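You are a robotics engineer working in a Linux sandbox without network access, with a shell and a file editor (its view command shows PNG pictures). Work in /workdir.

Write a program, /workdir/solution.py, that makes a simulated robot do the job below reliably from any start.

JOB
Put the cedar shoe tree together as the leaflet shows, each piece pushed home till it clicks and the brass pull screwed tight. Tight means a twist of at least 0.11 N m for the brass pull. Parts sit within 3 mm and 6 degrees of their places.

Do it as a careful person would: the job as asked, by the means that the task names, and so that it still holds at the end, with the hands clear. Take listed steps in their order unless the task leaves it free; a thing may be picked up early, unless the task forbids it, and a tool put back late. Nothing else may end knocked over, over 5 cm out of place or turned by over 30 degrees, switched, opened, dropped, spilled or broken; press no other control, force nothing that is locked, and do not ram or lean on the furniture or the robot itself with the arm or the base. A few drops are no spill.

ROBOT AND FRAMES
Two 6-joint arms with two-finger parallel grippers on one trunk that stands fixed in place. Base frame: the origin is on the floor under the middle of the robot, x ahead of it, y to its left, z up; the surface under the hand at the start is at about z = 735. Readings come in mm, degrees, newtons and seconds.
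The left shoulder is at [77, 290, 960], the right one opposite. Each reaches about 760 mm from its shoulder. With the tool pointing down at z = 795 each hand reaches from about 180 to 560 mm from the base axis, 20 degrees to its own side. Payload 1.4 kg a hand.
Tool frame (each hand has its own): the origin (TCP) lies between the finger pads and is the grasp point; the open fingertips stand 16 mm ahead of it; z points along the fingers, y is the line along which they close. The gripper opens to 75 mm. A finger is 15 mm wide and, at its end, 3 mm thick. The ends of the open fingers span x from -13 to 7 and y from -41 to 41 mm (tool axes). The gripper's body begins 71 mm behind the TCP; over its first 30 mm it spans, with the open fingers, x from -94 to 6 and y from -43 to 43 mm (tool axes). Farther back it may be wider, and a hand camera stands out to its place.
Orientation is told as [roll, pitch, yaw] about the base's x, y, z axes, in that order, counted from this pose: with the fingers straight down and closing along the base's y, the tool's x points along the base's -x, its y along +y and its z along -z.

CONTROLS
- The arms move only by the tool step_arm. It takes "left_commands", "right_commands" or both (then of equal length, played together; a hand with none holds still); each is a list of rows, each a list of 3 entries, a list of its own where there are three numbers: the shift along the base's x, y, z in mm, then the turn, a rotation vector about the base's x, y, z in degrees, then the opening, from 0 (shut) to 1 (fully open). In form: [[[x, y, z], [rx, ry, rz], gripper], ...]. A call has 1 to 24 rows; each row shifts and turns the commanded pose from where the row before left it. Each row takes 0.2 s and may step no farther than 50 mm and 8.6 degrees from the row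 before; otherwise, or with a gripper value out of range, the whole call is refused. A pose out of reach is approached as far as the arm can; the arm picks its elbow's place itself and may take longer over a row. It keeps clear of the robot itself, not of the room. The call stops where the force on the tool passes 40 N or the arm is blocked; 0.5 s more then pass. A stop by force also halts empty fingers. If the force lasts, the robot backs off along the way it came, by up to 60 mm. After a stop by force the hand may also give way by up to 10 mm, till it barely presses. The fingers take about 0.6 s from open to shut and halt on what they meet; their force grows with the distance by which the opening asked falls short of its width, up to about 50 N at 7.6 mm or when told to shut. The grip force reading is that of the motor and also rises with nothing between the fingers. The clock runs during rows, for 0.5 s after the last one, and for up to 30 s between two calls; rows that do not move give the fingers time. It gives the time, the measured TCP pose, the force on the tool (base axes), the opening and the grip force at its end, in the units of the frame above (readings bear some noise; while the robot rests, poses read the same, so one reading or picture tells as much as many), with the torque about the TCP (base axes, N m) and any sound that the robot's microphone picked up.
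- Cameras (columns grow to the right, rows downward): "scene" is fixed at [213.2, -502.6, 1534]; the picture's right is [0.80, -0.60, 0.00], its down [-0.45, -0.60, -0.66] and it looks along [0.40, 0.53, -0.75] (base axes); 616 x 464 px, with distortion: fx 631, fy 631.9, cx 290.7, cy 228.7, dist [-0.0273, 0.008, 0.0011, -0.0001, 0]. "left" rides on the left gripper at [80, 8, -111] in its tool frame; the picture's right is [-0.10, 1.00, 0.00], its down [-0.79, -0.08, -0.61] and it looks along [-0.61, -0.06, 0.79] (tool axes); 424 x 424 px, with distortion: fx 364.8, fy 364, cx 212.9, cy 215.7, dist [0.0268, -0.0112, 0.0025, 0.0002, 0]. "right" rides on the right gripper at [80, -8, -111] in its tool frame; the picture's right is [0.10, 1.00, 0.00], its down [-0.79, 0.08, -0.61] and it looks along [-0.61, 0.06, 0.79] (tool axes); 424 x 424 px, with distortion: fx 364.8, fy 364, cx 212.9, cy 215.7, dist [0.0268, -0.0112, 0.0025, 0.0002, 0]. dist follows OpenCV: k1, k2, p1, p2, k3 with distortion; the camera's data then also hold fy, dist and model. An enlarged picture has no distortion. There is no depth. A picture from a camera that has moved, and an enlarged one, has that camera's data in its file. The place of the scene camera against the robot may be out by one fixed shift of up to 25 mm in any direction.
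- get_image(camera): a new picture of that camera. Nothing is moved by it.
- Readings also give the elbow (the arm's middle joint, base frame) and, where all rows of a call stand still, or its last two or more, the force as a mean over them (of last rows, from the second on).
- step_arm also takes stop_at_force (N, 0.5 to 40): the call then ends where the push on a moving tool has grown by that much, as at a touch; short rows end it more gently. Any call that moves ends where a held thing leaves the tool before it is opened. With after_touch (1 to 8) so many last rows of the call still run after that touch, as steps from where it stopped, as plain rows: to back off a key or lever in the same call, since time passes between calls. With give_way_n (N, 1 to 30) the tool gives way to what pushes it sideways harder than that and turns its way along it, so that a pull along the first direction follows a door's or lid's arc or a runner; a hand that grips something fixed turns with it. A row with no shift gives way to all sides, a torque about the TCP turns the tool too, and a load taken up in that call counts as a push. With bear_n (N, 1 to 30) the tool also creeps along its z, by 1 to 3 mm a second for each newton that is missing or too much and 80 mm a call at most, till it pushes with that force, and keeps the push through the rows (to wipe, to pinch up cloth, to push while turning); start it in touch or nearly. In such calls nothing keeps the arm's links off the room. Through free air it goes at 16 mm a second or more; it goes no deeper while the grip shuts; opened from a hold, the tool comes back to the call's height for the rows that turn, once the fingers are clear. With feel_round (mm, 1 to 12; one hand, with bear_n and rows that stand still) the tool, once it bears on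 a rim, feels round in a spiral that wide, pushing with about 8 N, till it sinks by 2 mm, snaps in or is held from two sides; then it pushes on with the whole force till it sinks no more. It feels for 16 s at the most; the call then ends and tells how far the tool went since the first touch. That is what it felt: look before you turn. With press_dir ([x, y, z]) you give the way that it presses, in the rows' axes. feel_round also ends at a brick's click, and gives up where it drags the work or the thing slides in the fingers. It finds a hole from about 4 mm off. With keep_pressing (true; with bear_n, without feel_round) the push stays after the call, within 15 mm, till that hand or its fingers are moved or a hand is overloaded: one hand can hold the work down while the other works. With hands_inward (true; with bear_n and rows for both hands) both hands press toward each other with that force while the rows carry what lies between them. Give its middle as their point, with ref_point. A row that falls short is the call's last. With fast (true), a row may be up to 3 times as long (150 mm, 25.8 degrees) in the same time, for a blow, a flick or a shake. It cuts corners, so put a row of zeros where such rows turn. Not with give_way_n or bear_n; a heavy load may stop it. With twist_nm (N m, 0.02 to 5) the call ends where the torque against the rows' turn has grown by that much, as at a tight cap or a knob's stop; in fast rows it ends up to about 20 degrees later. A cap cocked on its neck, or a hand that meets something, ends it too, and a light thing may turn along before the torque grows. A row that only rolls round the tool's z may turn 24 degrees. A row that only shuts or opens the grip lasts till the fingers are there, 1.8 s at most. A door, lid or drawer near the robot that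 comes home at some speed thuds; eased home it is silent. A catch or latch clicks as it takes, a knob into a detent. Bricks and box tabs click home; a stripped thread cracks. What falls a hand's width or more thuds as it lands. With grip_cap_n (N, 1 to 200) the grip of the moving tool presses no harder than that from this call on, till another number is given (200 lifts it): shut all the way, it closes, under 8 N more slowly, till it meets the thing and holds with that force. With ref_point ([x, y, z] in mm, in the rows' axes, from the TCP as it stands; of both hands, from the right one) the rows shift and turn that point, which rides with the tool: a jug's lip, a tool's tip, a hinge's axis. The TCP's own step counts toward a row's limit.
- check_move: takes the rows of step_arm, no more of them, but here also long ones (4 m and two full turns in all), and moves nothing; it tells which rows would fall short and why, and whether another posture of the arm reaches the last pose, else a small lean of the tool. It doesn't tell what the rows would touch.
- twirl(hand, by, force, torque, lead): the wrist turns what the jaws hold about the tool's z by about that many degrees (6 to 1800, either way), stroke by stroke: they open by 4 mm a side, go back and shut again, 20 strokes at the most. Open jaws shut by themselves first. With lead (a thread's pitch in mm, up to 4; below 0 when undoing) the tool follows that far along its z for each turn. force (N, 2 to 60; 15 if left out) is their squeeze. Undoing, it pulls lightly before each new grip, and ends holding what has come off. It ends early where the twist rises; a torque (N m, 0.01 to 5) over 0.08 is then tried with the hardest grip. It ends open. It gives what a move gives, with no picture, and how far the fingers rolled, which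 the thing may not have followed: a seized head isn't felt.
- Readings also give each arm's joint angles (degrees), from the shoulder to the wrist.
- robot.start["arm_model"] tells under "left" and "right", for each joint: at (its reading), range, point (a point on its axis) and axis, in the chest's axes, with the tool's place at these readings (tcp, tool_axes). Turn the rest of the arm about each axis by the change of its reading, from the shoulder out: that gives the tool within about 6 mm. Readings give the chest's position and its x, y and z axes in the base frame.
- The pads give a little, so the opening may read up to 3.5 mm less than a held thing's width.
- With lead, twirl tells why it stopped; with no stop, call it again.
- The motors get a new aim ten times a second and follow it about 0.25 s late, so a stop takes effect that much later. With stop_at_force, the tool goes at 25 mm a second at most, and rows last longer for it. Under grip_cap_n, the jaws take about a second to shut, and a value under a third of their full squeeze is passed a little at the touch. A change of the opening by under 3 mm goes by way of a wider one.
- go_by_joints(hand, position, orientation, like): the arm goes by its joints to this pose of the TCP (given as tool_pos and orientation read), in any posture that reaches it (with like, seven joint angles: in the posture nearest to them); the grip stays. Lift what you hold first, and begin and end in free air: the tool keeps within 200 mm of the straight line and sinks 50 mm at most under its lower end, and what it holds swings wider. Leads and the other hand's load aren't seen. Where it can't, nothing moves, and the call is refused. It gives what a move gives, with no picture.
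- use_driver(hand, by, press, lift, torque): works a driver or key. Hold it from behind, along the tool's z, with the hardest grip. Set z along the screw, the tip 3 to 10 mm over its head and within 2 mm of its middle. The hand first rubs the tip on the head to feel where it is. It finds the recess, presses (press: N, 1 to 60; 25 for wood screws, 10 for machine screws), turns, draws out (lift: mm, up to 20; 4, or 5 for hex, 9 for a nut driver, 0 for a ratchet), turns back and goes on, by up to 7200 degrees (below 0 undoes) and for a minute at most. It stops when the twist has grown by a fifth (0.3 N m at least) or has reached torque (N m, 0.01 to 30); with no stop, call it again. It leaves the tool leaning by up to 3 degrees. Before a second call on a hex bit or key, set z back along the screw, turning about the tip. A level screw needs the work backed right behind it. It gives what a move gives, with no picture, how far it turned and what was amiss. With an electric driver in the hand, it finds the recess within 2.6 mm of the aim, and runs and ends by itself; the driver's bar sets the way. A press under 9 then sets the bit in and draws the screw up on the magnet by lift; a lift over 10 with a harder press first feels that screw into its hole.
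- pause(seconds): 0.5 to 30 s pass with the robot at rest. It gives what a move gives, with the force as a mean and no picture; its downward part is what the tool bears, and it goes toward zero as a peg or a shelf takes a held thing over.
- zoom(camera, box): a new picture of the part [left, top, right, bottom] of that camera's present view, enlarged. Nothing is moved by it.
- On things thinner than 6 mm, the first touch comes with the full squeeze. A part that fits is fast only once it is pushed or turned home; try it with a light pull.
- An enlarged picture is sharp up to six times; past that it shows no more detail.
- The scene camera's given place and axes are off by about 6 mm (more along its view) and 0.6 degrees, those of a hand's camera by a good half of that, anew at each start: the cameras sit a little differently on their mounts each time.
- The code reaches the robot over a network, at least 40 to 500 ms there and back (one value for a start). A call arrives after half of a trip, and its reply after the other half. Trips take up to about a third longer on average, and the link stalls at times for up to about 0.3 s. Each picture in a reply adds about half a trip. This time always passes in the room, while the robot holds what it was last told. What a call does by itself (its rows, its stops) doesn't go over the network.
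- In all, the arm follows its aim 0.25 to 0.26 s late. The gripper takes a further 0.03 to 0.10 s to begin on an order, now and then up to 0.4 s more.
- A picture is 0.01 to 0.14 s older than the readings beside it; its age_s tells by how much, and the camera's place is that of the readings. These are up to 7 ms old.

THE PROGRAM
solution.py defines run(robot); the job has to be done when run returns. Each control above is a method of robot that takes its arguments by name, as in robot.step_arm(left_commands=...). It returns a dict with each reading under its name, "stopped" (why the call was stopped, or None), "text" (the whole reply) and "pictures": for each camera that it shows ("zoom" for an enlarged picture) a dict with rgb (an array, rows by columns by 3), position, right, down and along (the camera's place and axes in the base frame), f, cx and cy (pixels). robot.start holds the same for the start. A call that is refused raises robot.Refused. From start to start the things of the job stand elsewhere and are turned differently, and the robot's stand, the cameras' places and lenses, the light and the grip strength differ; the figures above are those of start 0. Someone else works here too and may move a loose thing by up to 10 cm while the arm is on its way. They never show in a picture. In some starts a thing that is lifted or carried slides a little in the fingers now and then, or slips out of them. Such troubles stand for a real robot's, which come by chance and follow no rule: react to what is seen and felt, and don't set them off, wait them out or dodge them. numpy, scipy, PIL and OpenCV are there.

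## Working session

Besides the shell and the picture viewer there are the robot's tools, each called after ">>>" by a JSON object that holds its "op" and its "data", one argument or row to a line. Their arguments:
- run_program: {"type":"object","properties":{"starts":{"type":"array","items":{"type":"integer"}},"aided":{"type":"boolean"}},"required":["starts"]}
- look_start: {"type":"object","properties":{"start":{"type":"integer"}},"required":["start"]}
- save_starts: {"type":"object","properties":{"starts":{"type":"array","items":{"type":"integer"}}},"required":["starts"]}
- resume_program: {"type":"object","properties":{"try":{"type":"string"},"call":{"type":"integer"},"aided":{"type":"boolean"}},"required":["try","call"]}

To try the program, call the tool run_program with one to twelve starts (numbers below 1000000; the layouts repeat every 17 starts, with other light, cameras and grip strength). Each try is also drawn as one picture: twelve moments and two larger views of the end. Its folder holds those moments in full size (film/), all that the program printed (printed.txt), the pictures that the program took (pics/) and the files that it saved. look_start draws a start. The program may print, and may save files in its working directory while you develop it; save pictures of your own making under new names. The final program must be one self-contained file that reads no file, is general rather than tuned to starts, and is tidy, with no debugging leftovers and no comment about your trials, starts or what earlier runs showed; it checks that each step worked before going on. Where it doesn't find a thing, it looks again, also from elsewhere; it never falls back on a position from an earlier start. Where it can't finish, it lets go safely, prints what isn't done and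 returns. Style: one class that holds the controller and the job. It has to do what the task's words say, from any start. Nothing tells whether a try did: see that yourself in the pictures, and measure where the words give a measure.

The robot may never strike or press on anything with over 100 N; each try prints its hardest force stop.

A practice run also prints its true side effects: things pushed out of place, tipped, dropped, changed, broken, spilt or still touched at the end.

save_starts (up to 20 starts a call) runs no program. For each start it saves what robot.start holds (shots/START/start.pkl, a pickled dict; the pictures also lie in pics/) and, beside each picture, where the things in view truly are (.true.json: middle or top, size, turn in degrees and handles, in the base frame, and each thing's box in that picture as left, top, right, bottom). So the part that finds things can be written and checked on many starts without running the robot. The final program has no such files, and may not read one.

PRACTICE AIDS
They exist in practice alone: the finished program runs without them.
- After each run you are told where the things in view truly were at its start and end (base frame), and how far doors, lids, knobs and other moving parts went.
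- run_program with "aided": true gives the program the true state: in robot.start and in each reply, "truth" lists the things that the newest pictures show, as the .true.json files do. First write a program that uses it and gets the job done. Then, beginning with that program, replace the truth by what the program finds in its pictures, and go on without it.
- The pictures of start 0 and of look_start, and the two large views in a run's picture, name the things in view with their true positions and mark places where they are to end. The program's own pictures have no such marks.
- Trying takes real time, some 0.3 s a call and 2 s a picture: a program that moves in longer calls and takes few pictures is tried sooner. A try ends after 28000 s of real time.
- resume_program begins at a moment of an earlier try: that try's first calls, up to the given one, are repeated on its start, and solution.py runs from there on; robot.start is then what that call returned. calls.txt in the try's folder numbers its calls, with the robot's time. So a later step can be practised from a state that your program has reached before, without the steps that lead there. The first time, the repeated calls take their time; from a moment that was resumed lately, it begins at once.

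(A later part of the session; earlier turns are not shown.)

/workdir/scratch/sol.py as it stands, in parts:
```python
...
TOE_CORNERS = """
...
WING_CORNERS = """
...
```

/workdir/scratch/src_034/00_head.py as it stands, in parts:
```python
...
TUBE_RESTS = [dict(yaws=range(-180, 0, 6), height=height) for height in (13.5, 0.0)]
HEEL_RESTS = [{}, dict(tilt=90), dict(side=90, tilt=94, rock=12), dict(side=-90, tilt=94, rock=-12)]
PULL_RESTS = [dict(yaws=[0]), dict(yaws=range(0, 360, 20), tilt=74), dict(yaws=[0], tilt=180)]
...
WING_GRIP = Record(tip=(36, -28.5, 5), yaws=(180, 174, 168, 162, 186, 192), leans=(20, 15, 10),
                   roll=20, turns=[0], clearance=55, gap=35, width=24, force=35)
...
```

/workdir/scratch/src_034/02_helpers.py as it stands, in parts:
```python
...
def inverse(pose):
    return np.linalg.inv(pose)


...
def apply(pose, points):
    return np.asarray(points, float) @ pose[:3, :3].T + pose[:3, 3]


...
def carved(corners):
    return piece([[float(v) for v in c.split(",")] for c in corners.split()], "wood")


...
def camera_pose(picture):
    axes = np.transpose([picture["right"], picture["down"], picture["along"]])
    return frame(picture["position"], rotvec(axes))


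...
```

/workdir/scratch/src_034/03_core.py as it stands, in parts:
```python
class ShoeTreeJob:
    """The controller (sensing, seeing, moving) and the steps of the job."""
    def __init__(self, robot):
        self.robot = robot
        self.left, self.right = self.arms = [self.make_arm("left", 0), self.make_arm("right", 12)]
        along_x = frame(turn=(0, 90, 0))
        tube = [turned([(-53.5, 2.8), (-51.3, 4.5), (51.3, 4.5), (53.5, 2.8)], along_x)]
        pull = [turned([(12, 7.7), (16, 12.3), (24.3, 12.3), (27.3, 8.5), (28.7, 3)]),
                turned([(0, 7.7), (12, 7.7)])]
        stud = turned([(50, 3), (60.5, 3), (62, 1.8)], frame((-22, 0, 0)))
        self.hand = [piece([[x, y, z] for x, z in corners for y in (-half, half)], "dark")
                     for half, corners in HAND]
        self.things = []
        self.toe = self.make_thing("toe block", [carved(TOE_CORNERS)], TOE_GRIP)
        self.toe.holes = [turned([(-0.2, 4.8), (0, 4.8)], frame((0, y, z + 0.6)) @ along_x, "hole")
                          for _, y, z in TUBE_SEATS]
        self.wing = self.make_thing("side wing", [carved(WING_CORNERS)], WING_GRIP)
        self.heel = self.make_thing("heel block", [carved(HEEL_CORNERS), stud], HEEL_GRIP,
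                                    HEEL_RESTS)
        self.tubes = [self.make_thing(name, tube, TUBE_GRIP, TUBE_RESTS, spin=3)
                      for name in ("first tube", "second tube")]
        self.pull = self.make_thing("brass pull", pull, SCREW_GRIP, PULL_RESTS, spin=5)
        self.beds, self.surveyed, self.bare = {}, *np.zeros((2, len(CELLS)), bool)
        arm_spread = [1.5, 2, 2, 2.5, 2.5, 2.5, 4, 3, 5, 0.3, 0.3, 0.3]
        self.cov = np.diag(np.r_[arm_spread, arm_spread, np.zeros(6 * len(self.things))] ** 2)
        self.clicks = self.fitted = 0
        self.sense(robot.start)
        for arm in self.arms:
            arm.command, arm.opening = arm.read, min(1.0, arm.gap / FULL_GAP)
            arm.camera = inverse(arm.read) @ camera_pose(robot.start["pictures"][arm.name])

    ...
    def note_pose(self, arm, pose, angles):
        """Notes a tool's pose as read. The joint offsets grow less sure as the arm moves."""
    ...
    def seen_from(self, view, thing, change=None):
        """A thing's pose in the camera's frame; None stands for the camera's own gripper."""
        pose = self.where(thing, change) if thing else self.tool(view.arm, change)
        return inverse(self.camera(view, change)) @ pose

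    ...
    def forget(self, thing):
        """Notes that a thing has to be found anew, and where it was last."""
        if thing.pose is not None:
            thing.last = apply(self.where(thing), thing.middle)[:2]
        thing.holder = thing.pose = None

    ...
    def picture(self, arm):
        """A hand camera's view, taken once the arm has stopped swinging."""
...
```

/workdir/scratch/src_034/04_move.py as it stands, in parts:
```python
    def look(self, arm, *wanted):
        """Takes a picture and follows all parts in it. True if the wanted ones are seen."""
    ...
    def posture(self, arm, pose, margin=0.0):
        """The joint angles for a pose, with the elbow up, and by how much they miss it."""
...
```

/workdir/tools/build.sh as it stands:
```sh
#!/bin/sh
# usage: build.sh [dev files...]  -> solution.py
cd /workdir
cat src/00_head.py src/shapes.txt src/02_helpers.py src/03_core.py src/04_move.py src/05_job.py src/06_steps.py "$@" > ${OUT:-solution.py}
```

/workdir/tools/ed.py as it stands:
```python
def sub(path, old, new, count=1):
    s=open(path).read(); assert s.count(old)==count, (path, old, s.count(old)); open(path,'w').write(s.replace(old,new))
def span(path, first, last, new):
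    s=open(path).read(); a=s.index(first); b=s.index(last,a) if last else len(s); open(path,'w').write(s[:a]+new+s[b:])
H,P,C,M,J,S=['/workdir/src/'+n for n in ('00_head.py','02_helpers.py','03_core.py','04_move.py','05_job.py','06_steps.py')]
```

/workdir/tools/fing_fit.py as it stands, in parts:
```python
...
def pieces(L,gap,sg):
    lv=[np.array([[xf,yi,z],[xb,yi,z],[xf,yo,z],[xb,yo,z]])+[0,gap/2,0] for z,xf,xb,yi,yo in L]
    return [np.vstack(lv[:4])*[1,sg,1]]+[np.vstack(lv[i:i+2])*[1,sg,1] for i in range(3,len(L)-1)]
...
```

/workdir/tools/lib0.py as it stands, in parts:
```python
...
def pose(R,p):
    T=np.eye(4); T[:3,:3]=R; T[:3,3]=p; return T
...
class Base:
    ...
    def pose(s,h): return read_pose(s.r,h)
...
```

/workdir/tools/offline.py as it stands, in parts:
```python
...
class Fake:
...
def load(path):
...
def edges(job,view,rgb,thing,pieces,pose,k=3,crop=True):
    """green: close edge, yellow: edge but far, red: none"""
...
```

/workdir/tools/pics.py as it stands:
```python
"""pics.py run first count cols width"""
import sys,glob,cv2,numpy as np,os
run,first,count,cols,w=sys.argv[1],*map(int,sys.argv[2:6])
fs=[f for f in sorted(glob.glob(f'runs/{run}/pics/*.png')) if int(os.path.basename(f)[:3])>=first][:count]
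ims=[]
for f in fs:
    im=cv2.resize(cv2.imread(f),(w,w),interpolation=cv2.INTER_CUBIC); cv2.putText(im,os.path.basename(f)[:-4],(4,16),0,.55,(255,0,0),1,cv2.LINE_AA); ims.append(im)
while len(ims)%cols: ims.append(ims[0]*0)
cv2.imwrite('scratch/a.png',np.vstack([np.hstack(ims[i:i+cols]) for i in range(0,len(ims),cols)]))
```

View /workdir/scratch/b.png

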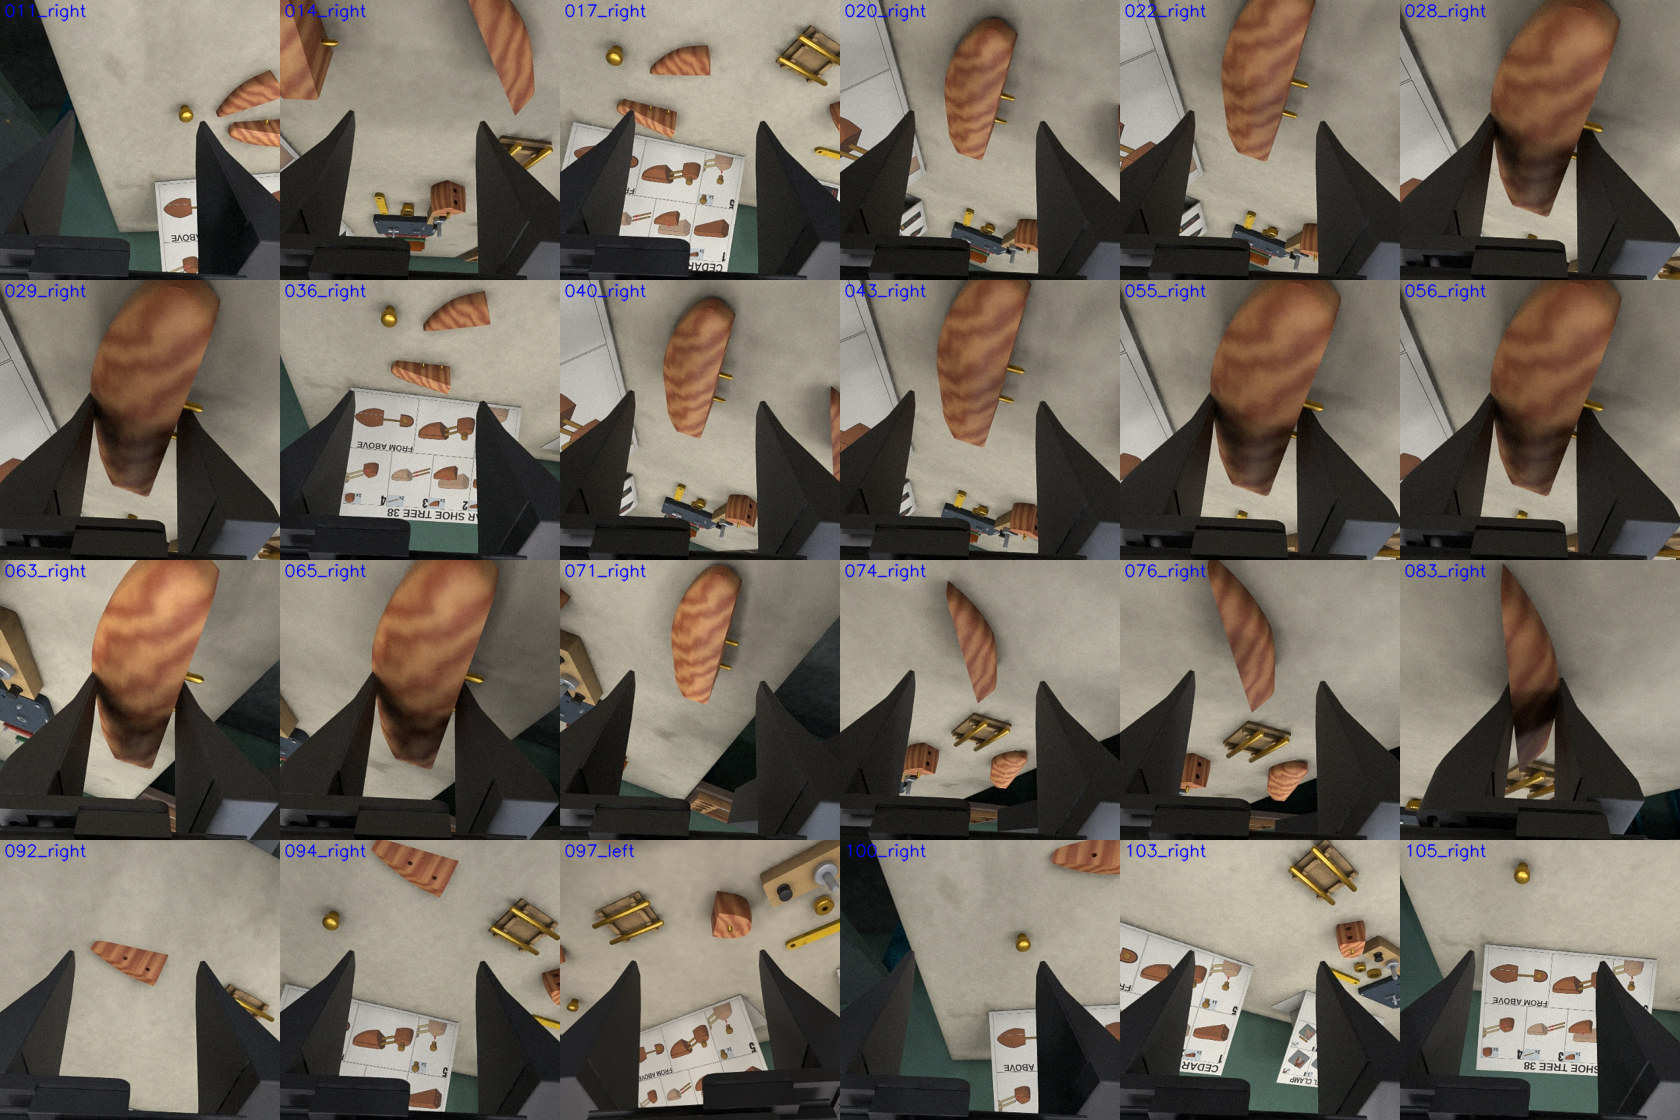

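View /workdir/scratch/a.png

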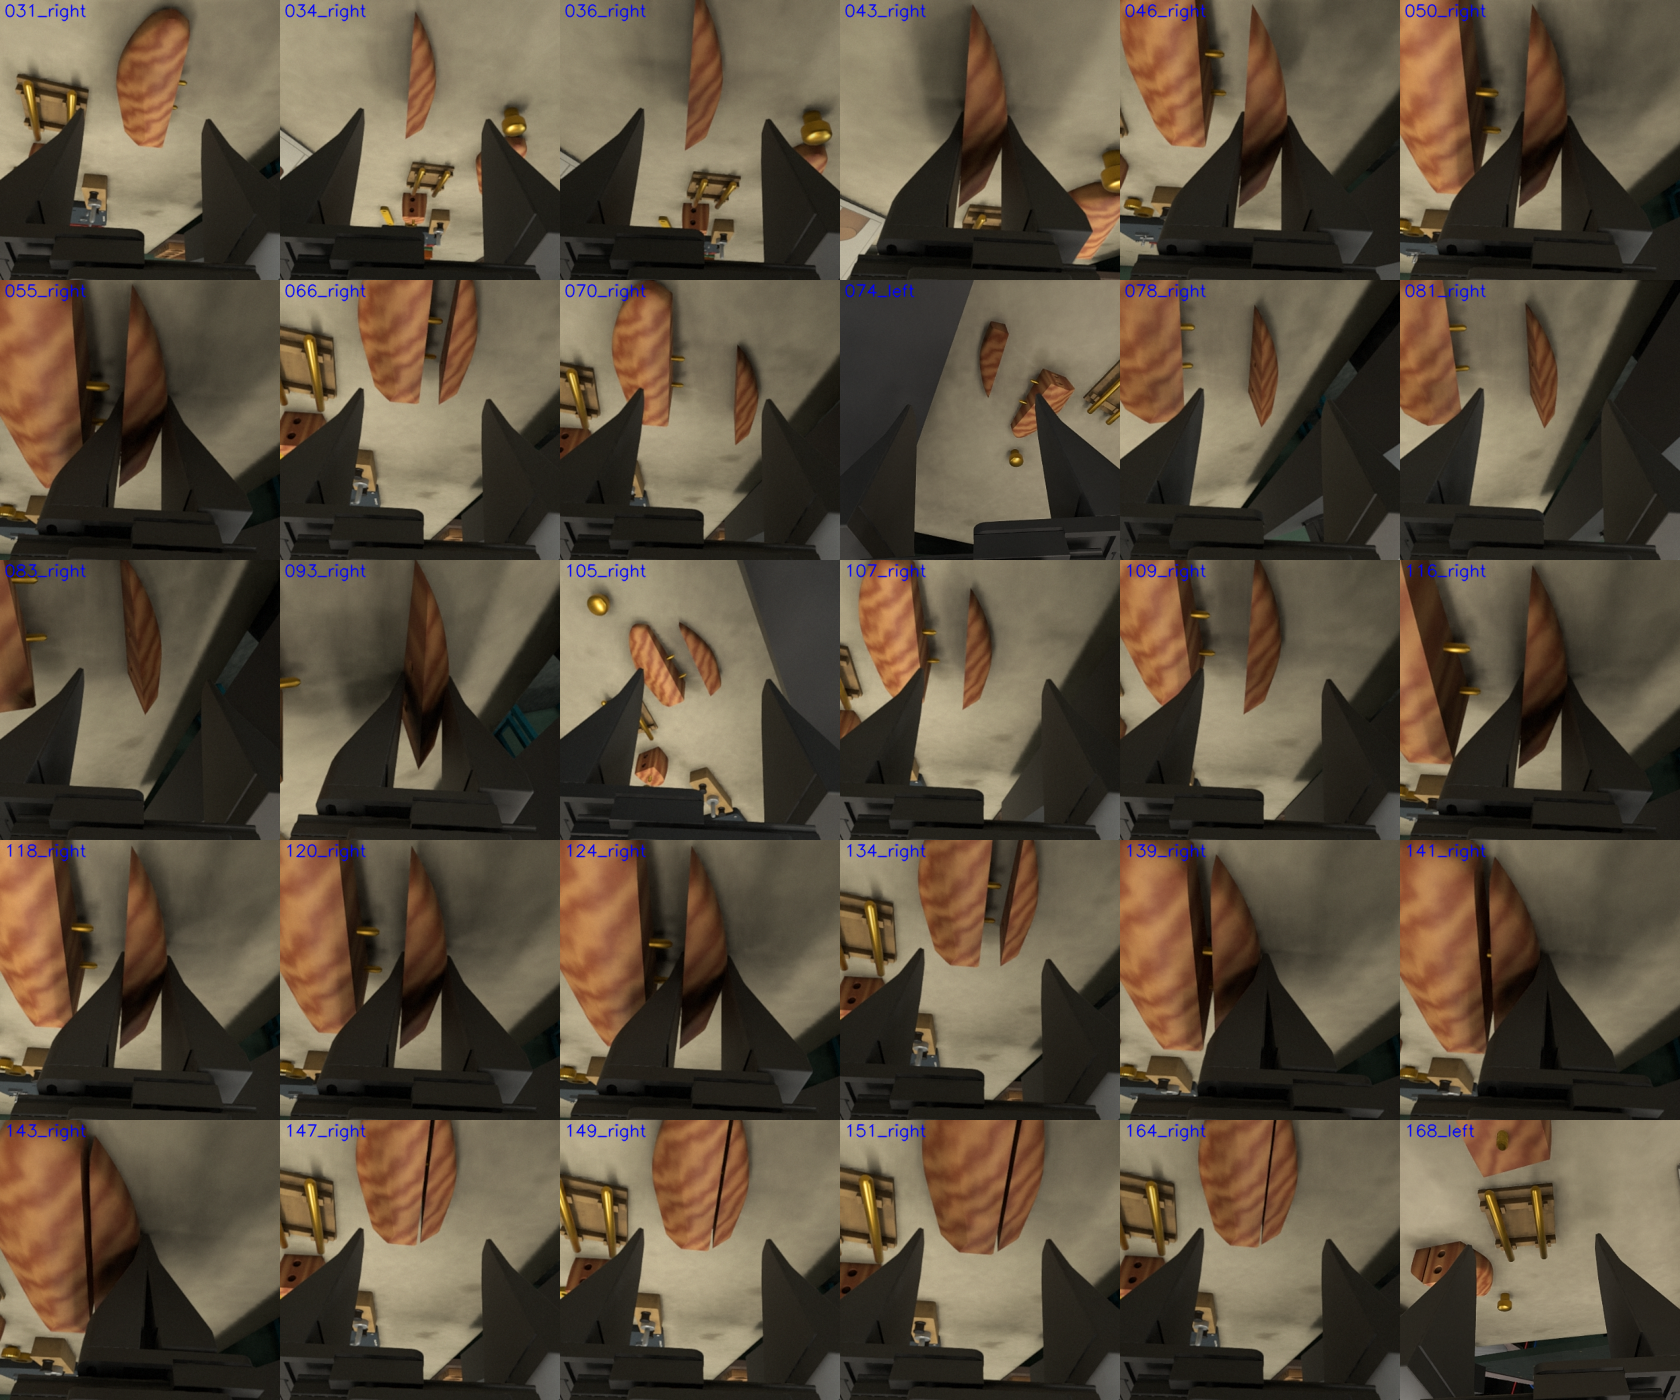

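```bash
cd /workdir && python3 tools/pics.py 034_start111 334 30 6 280; sed -n '288,380p' runs/034_start111/calls.txt | cut -c1-60 | paste - - - - - -
```

```text
288 441.8 s step_arm	289 444.1 s step_arm	290 449.3 s step_arm	291 454.6 s step_arm	292 458.1 s step_arm	293 458.2 s get_image
294 460.7 s step_arm	295 460.8 s get_image	296 462.2 s step_arm	297 464.8 s step_arm	298 466.6 s step_arm	299 467.8 s step_arm
300 470.0 s step_arm	301 470.1 s get_image	302 473.5 s step_arm	303 474.5 s step_arm	304 476.5 s step_arm	305 478.4 s step_arm
306 482.2 s step_arm	307 485.6 s step_arm	308 485.7 s get_image	309 497.4 s step_arm	310 497.5 s get_image	311 502.8 s step_arm
312 506.3 s step_arm	313 506.4 s get_image	314 517.5 s step_arm	315 517.6 s get_image	316 523.3 s step_arm	317 526.8 s step_arm
318 526.9 s get_image	319 537.9 s step_arm	320 538.0 s get_image	321 543.7 s step_arm	322 547.1 s step_arm	323 547.2 s get_image
324 552.5 s step_arm	325 553.4 s step_arm	326 553.5 s get_image	327 556.1 s step_arm	328 556.2 s get_image	329 558.9 s step_arm
330 559.0 s get_image	331 561.3 s step_arm	332 561.4 s get_image	333 563.0 s step_arm	334 564.8 s step_arm	335 566.0 s step_arm
336 568.1 s step_arm	337 568.2 s get_image	338 571.1 s step_arm	339 571.2 s get_image	340 572.5 s step_arm	341 572.7 s get_image
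342 574.4 s step_arm	343 575.6 s step_arm	344 577.6 s step_arm	345 579.4 s step_arm	346 579.6 s get_image	347 587.7 s step_arm
348 587.8 s get_image	349 590.1 s step_arm	350 590.2 s get_image	351 591.7 s step_arm	352 593.5 s step_arm	353 594.7 s step_arm
354 596.9 s step_arm	355 597.0 s get_image	356 599.4 s step_arm	357 600.6 s step_arm	358 602.7 s step_arm	359 603.5 s step_arm
360 605.3 s step_arm	361 609.3 s step_arm	362 612.6 s step_arm	363 612.7 s get_image	364 615.4 s step_arm	365 615.5 s get_image
366 619.1 s step_arm	367 619.2 s get_image	368 623.0 s step_arm	369 625.6 s step_arm	370 625.8 s get_image	371 629.1 s step_arm
372 629.2 s get_image	373 632.1 s step_arm	374 632.3 s get_image	375 635.3 s step_arm	376 635.4 s get_image	377 638.7 s step_arm
378 638.9 s get_image	379 642.6 s step_arm	380 645.2 s step_arm			
```

View /workdir/scratch/a.png

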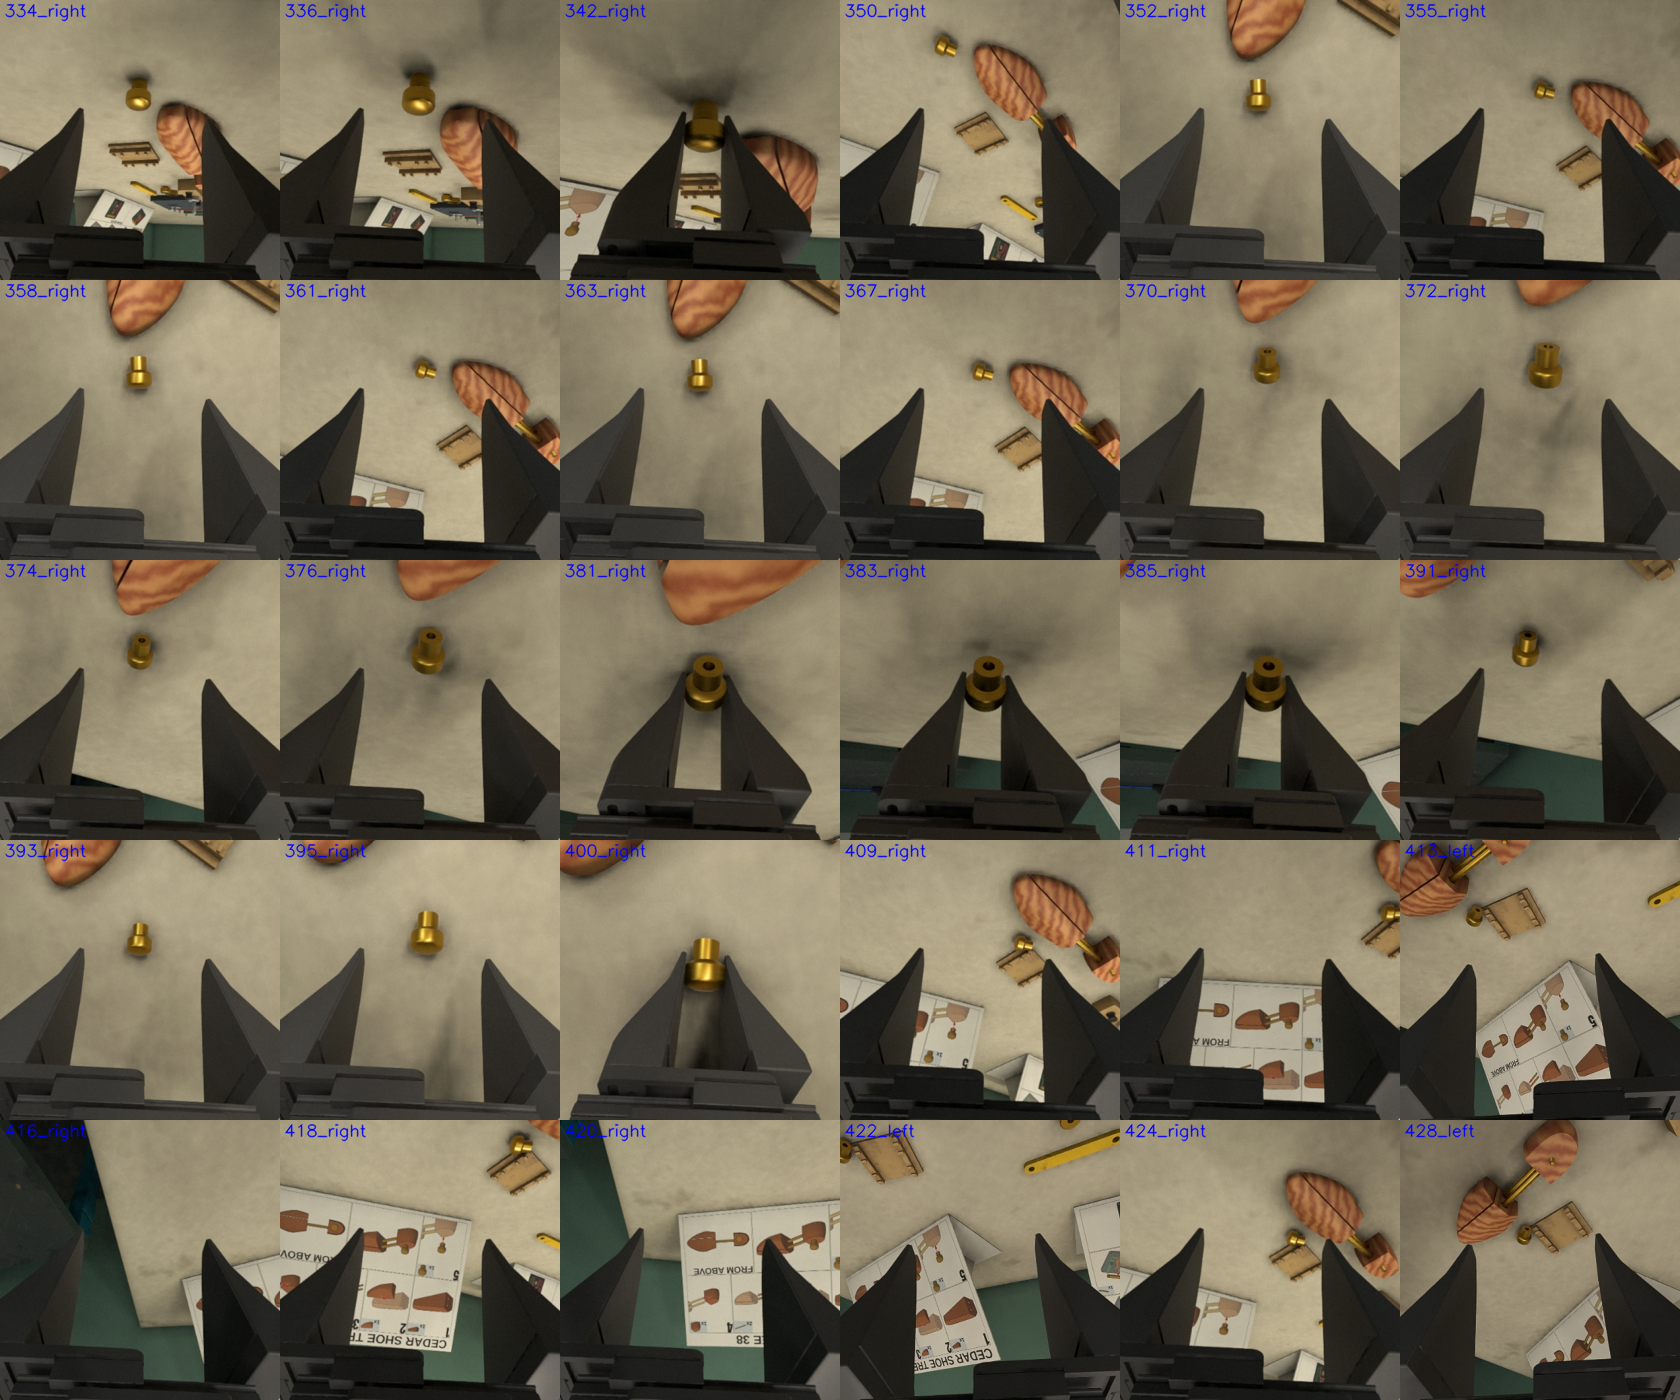

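```bash
cd /workdir && cat src/shapes.txt | head -40; cat > scratch/t66.py <<'E'
import sys; sys.path.insert(0,'tools')
from offline import *
from scipy.spatial import Delaunay
def com(P):
    T=P[Delaunay(P).simplices]; v=np.abs(np.linalg.det(T[:,1:]-T[:,:1]))/6; return (T.mean(1)*v[:,None]).sum(0)/v.sum(),v.sum()
for name,C in (('wing',WING_CORNERS),('toe',TOE_CORNERS)):
    p=carved(C); c,v=com(p.points); print(name,'com',c,'vol',v, p.points.min(0),p.points.max(0))
    h=ConvexHull(p.points)
    for s,e in zip(h.simplices,h.equations):
        d=-(e[:3]@c+e[3]); q=c+d*e[:3]; A=p.points[s]; w=np.linalg.lstsq(np.vstack([A.T,np.ones(3)]),np.r_[q,1],rcond=None)[0]
        if w.min()>-0.15: print('  down',e[:3].round(2).tolist(),'h',round(d,1),'w',w.round(2).tolist(),'tilt',round(np.degrees(np.arccos(-e[2]))))
    for x in (5,20,36,50,70):
        P=p.planes[p.planes[:,1]<-0.05]; print(' x',x,[(z,round(float((-(P[:,0]*x+P[:,2]*z+P[:,3])/P[:,1]).max()),1)) for z in (0,3,6,10,15,20,25,30,35,40)])
E
python3 scratch/t66.py
```

```text
TOE_CORNERS = """
0,23.7,0 0,-15,0 0,26.1,31.1 0,25.7,36.4 0,-15,51.9 0,10.5,52 15.8,3.2,52.2 30.9,35,0 26.4,1.1,49.2
42.6,37.8,0 35.2,36.3,13.4 44.2,36.6,18.6 35.5,35.8,19.6 46.6,38.3,12.5 55.7,38.1,0 57.7,37.4,12.5
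56.5,35,18 59.9,-15,33.5 69.8,35.1,0 70.9,34.3,12.3 70.6,30.9,17.8 82.5,30.5,0 84.1,29.2,12.3
84.5,24.3,19.1 93.9,24.7,0 102.4,19.3,0 96.3,22.9,12.7 102.7,-15,18.5 97,17.5,19.5 95.4,-15,22
96.6,3.7,25.9 109.5,13.6,0 113.5,3.9,0 114.7,-5.6,0 107.1,-15,0 114.7,-7.8,5.2 106.7,-15,10.5
111,-11.3,11.7 113,10.2,12.9 105.7,16.4,14.3 106.2,-15,14.7 111.7,-10,16.1 114.3,5.1,18.3
107.4,11,19.2 112.6,-6,19.3 112.9,-0.8,20.6 106.7,2.1,22.9 117.9,-2.2,5.1 117.7,4.3,7.5
115.8,-5.4,16 117.5,-0.5,16.6"""
WING_CORNERS = """
0,-35.2,0 0,-16,0 0,-35.7,18.8 0,-34.3,30.1 0,-32.4,34.4 0,-16,48.6 12.5,-37.6,0 11.5,-16,45.7
23.5,-39.5,0 20.9,-39.4,13.4 18.1,-38.2,21 19.9,-35.3,29 23.3,-16,42.4 33,-40.7,0 30.4,-40.9,12.2
28,-39.8,18.9 29.2,-36.1,25.8 41.4,-40.7,0 39.5,-41.2,11.5 38.6,-39.9,17.3 38.8,-36,22.9 48.5,-40,0
49.1,-40,10.6 49.1,-38.4,15.8 48.9,-34.9,20.5 49.5,-16,34.6 56.4,-38.3,0 59.3,-37.4,9.8
59.1,-36,14.5 67.5,-35,0 69.6,-34.1,9.2 68.8,-33.4,13.5 68.9,-30.1,18.2 78.8,-30.7,0 79,-30.6,8.4
77.9,-30.2,12.7 78,-26.6,18 88.3,-26.1,0 93.7,-23,6.8 87.1,-26.9,7.5 86.5,-26.5,12.5
94.3,-22.3,12.7 93.3,-20.7,16.9 86.1,-23.4,17.7 90.7,-16,21.8 95.9,-21.8,0 100.6,-18.7,0
104.4,-16,0 104.2,-16,9.4 100.2,-18.6,11.9 103.6,-16,14 99.1,-18.4,15.6 101.4,-16,16.7
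96.7,-16,19.5"""
HEEL_CORNERS = """
-57.3,6.8,0 -58.3,0,0 -57.1,-7.1,0 -57.8,8.7,8 -58.9,1.6,8 -58.6,-6.1,8 -55.9,-10.8,8 -55.1,12.3,28
-57.7,6.2,28 -58.6,0.4,28 -58,-4.8,28 -56,-10.1,28 -55.8,6.3,39 -57.3,0,39 -55.5,-7.1,39
-49.9,17.3,0 -54.4,12.6,0 -53.6,-13.3,0 -48.3,-18.3,0 -46.9,20.1,8 -52.5,15.8,8 -52.8,-15.2,8
-46.3,-20.2,8 -45,21.3,17 -49.5,18.7,17 -53.6,14.9,17 -53.9,-14.3,17 -49,-18.7,17 -50.1,17.4,28
-51.3,-16.1,28 -49.5,15.9,39 -53.9,11.7,39 -52.1,-13.1,39 -49.2,-16.1,39 -45.5,16.4,50
-50.4,12.2,50 -53.3,7.1,50 -54.7,-0.1,50 -53.1,-7.5,50 -49.4,-12.8,50 -45,-16.3,50 -42.6,21.9,0
-42.1,-21.6,0 -35.5,-23.6,0 -38.2,23.9,8 -36.4,-24.1,8 -39.3,23.6,17 -44.7,-21.3,17 -39.5,-23.4,17
-36.4,24,28 -43.9,21.5,28 -43.8,-21.2,28 -35.1,-23.9,28 -36.1,22.8,39 -43.7,19.7,39 -45,-18.7,39
-37.6,-21.9,39 -40.1,19.2,50 -40.3,-18.6,50 -34.2,24.3,0 -25.9,-25.1,0 -27.2,26,8 -25.5,-25.7,8
-31.1,25.7,17 -30.6,-25.4,17 -27.2,25.4,28 -25,-25.3,28 -26.6,24,39 -26.1,-23.9,39 -33,21,50
-34.2,-20.3,50 -25.3,-21.6,50 -25,25.4,0 -18.8,26.5,17 -17,-26.7,17 -15.5,25.5,28 -23.8,22.1,50
-13.6,25.3,0 -13.6,-25.8,0 -14.3,26.2,8 -13.6,-26.5,8 -13.5,-25.9,28 -11.8,22.3,50 -13.5,-22.3,50
0,23.8,0 0,-26,0 0,24.4,8 0,-26.6,8 0,24.7,17 0,-26.9,17 0,24,28 0,-26.2,28 0,-24.7,39 0,21.4,50
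0,-22.6,50"""
wing com [ 37.5 -25.6  15.2] vol 53622.789833333336 [  0.  -41.2   0. ] [104.4 -16.   48.6]
  down [0.18, -0.81, 0.56] h 13.0 w [1.09, -0.11, 0.02] tilt 124
  down [0.19, -0.81, 0.56] h 12.9 w [0.12, 0.95, -0.07] tilt 124
  down [0.22, -0.78, 0.59] h 12.9 w [-0.07, 0.84, 0.23] tilt 126
  down [0.24, -0.58, 0.78] h 12.4 w [0.23, 0.1, 0.67] tilt 141
  down [-1.0, -0.0, -0.0] h 37.5 w [0.49, 0.13, 0.39] tilt 90
  down [0.0, 1.0, 0.0] h 9.6 w [0.37, 0.19, 0.44] tilt 90
  down [0.0, -0.0, -1.0] h 15.2 w [0.37, 0.18, 0.45] tilt 0
 x 5 [(0, -36.2), (3, -36.2), (6, -36.3), (10, -36.4), (15, -36.5), (20, -36.3), (25, -35.7), (30, -34.5), (35, -30.9), (40, -25.1)]
 x 20 [(0, -38.9), (3, -39.0), (6, -39.1), (10, -39.2), (15, -39.1), (20, -38.6), (25, -37.0), (30, -33.9), (35, -27.2), (40, -20.5)]
 x 36 [(0, -40.7), (3, -40.8), (6, -40.9), (10, -41.0), (15, -40.5), (20, -38.6), (25, -34.4), (30, -27.7), (35, -20.9), (40, -14.1)]
 x 50 [(0, -39.7), (3, -39.7), (6, -39.7), (10, -39.8), (15, -38.4), (20, -34.9), (25, -28.7), (30, -22.0), (35, -15.2), (40, -8.4)]
 x 70 [(0, -34.0), (3, -34.0), (6, -34.0), (10, -33.8), (15, -31.9), (20, -27.2), (25, -20.4), (30, -13.6), (35, -6.7), (40, 0.1)]
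toe com [46.5  6.5 18.4] vol 172323.41466666668 [  0. -15.   0.] [117.9  38.3  52.2]
  down [0.23, 0.53, 0.82] h 18.8 w [0.56, 0.2, 0.25] tilt 145
  down [0.3, -0.25, 0.92] h 23.7 w [-0.02, 0.69, 0.33] tilt 157
  down [0.29, -0.28, 0.91] h 23.8 w [-0.07, 0.34, 0.73] tilt 156
  down [0.21, 0.59, 0.78] h 19.0 w [-0.12, 0.7, 0.42] tilt 141
  down [-1.0, 0.0, 0.0] h 46.5 w [0.52, 0.04, 0.44] tilt 90
  down [-1.0, 0.0, 0.0] h 46.5 w [0.59, 0.48, -0.07] tilt 90
  down [-0.0, -0.0, -1.0] h 18.4 w [0.45, 0.39, 0.15] tilt 0
  down [-0.0, -1.0, -0.0] h 21.5 w [0.44, 0.27, 0.3] tilt 90
 x 5 [(0, -15.0), (3, -15.0), (6, -15.0), (10, -15.0), (15, -15.0), (20, -15.0), (25, -15.0), (30, -15.0), (35, -15.0), (40, -15.0)]
 x 20 [(0, -15.0), (3, -15.0), (6, -15.0), (10, -15.0), (15, -15.0), (20, -15.0), (25, -15.0), (30, -15.0), (35, -15.0), (40, -15.0)]
 x 36 [(0, -15.0), (3, -15.0), (6, -15.0), (10, -15.0), (15, -15.0), (20, -15.0), (25, -15.0), (30, -15.0), (35, -15.0), (40, -15.0)]
 x 50 [(0, -15.0), (3, -15.0), (6, -15.0), (10, -15.0), (15, -15.0), (20, -15.0), (25, -15.0), (30, -15.0), (35, -15.0), (40, -4.2)]
 x 70 [(0, -15.0), (3, -15.0), (6, -15.0), (10, -15.0), (15, -15.0), (20, -15.0), (25, -15.0), (30, -15.0), (35, 2.5), (40, 57.8)]
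```

>>> {"op": "save_starts", "data": {
  "starts": [108,109,111]
}}

```text
shots/108: start.pkl, pics/000_scene.true.json, pics/000_right.true.json, pics/000_left.true.json
shots/109: start.pkl, pics/000_scene.true.json, pics/000_right.true.json, pics/000_left.true.json
shots/111: start.pkl, pics/000_scene.true.json, pics/000_right.true.json, pics/000_left.true.json
```

```bash
cd /workdir && cat >> tools/offline.py <<'E'
def fresh(start): return ShoeTreeJob(Fake(pickle.load(open(f'shots/{start}/start.pkl','rb'))))
def feed(job,run,name,gap=75.):
    """makes the job's next picture the saved one of a clean run"""
    pic=json.load(open(f'runs/{run}/pics/{name}.json')); pic['rgb']=cv2.imread(f'runs/{run}/pics/{name}.png')[...,::-1].copy()
    arm=getattr(job,name[4:]); arm.gap=gap; pose=camera_pose(pic)@inverse(arm.camera)
    job.note_pose(arm,pose,job.posture(arm,pose)[0]); job.robot.reply={'pictures':{arm.name:pic}}
    return arm,pic['rgb']
E
python3 - <<'E'
import sys; sys.path.insert(0,'tools')
from ed import *
sub(H,'''HEEL_RESTS =''','''WING_RESTS = [{}, dict(side=90, tilt=90), dict(side=-90, tilt=126, rock=14),
              dict(side=-90, tilt=141, rock=22)]
HEEL_RESTS =''')
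sub(C,'''[carved(WING_CORNERS)], WING_GRIP)''','''[carved(WING_CORNERS)], WING_GRIP, WING_RESTS)''')
E
cat > scratch/t67.py <<'E'
import sys; sys.path.insert(0,'tools')
from offline import *
ims=[]
for st,first,names in ((108,['004_right','006_left'],['060_right','063_right','069_right','072_right']),(109,['004_right','011_right'],['092_right','094_right','100_right','110_right'])):
    run=f'034_start{st}'; j=fresh(st)
    for r in j.wing.rests: print((-r.pose[2,:3]).round(2).tolist(),end=' ')
    for n in first:
        if os.path.exists(f'runs/{run}/pics/{n}.png'): arm,rgb=feed(j,run,n); j.look(arm,*j.things)
    j.forget(j.toe); j.forget(j.wing); j.wing.last=np.zeros(2)
    for n in names:
        if not os.path.exists(f'runs/{run}/pics/{n}.png'): continue
        arm,rgb=feed(j,run,n); t0=time.time(); ok=j.look(arm,j.wing); print(st,n,ok,round(time.time()-t0,1))
        view=j.picture(arm)
        if j.wing.pose is not None:
            print('  down',(-j.wing.pose[2,:3]).round(2).tolist(),'low',apply(j.wing.pose,j.wing.pieces[0].points)[:,2].min().round(1),apply(j.wing.pose,j.wing.middle))
            ims.append(edges(j,view,rgb,j.wing,j.wing.pieces,j.seen_from(view,j.wing)))
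ims=[cv2.resize(i,(400,400)) for i in ims]
while len(ims)%4: ims.append(ims[0]*0)
cv2.imwrite('scratch/a.png',np.vstack([np.hstack(ims[i:i+4]) for i in range(0,len(ims),4)]))
E
ls runs/034_start109/pics/*.png | sed 's/.*\///; s/.png//' | head -45 | tr '\n' ' '; python3 scratch/t67.py
```

```text
000_left 000_right 000_scene 004_right 007_left 011_right 014_right 017_right 020_right 022_right 028_right 029_right 036_right 040_right 043_right 055_right 056_right 063_right 065_right 071_right 074_right 076_right 083_right 092_right 094_right 097_left 100_right 103_right 105_right 107_left 110_right 113_left 117_right 119_left 121_left 124_left 127_right 131_right 133_right 137_left 140_right 142_right 145_right 147_left 149_right [-0.0, -0.0, -1.0] [0.0, 1.0, -0.0] [0.2, -0.78, 0.59] [0.24, -0.58, 0.78] 108 060_right True 1.6
  down [-0.02, 1.0, -0.0] low 735.2 [ 489.1 -172.6  749.9]
108 063_right True 0.1
  down [-0.02, 1.0, -0.01] low 734.2 [ 495.5 -167.   748.9]
108 069_right True 0.2
  down [-0.02, 1.0, -0.0] low 734.3 [ 491.3 -168.2  748.7]
108 072_right True 0.2
  down [-0.02, 1.0, 0.0] low 734.2 [ 489.5 -168.9  748.8]
[-0.0, -0.0, -1.0] [0.0, 1.0, -0.0] [0.2, -0.78, 0.59] [0.24, -0.58, 0.78] 109 092_right True 0.7
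  down [0.2, -0.64, 0.74] low 735.5 [ 375.2 -210.7  743.1]
109 094_right True 0.2
  down [0.2, -0.64, 0.74] low 734.9 [ 379.7 -212.7  742.5]
109 100_right True 0.1
  down [0.21, -0.64, 0.74] low 734.9 [ 378.  -211.8  742.4]
109 110_right True 0.2
  down [0.2, -0.65, 0.74] low 734.5 [ 378.1 -211.7  742.2]
```

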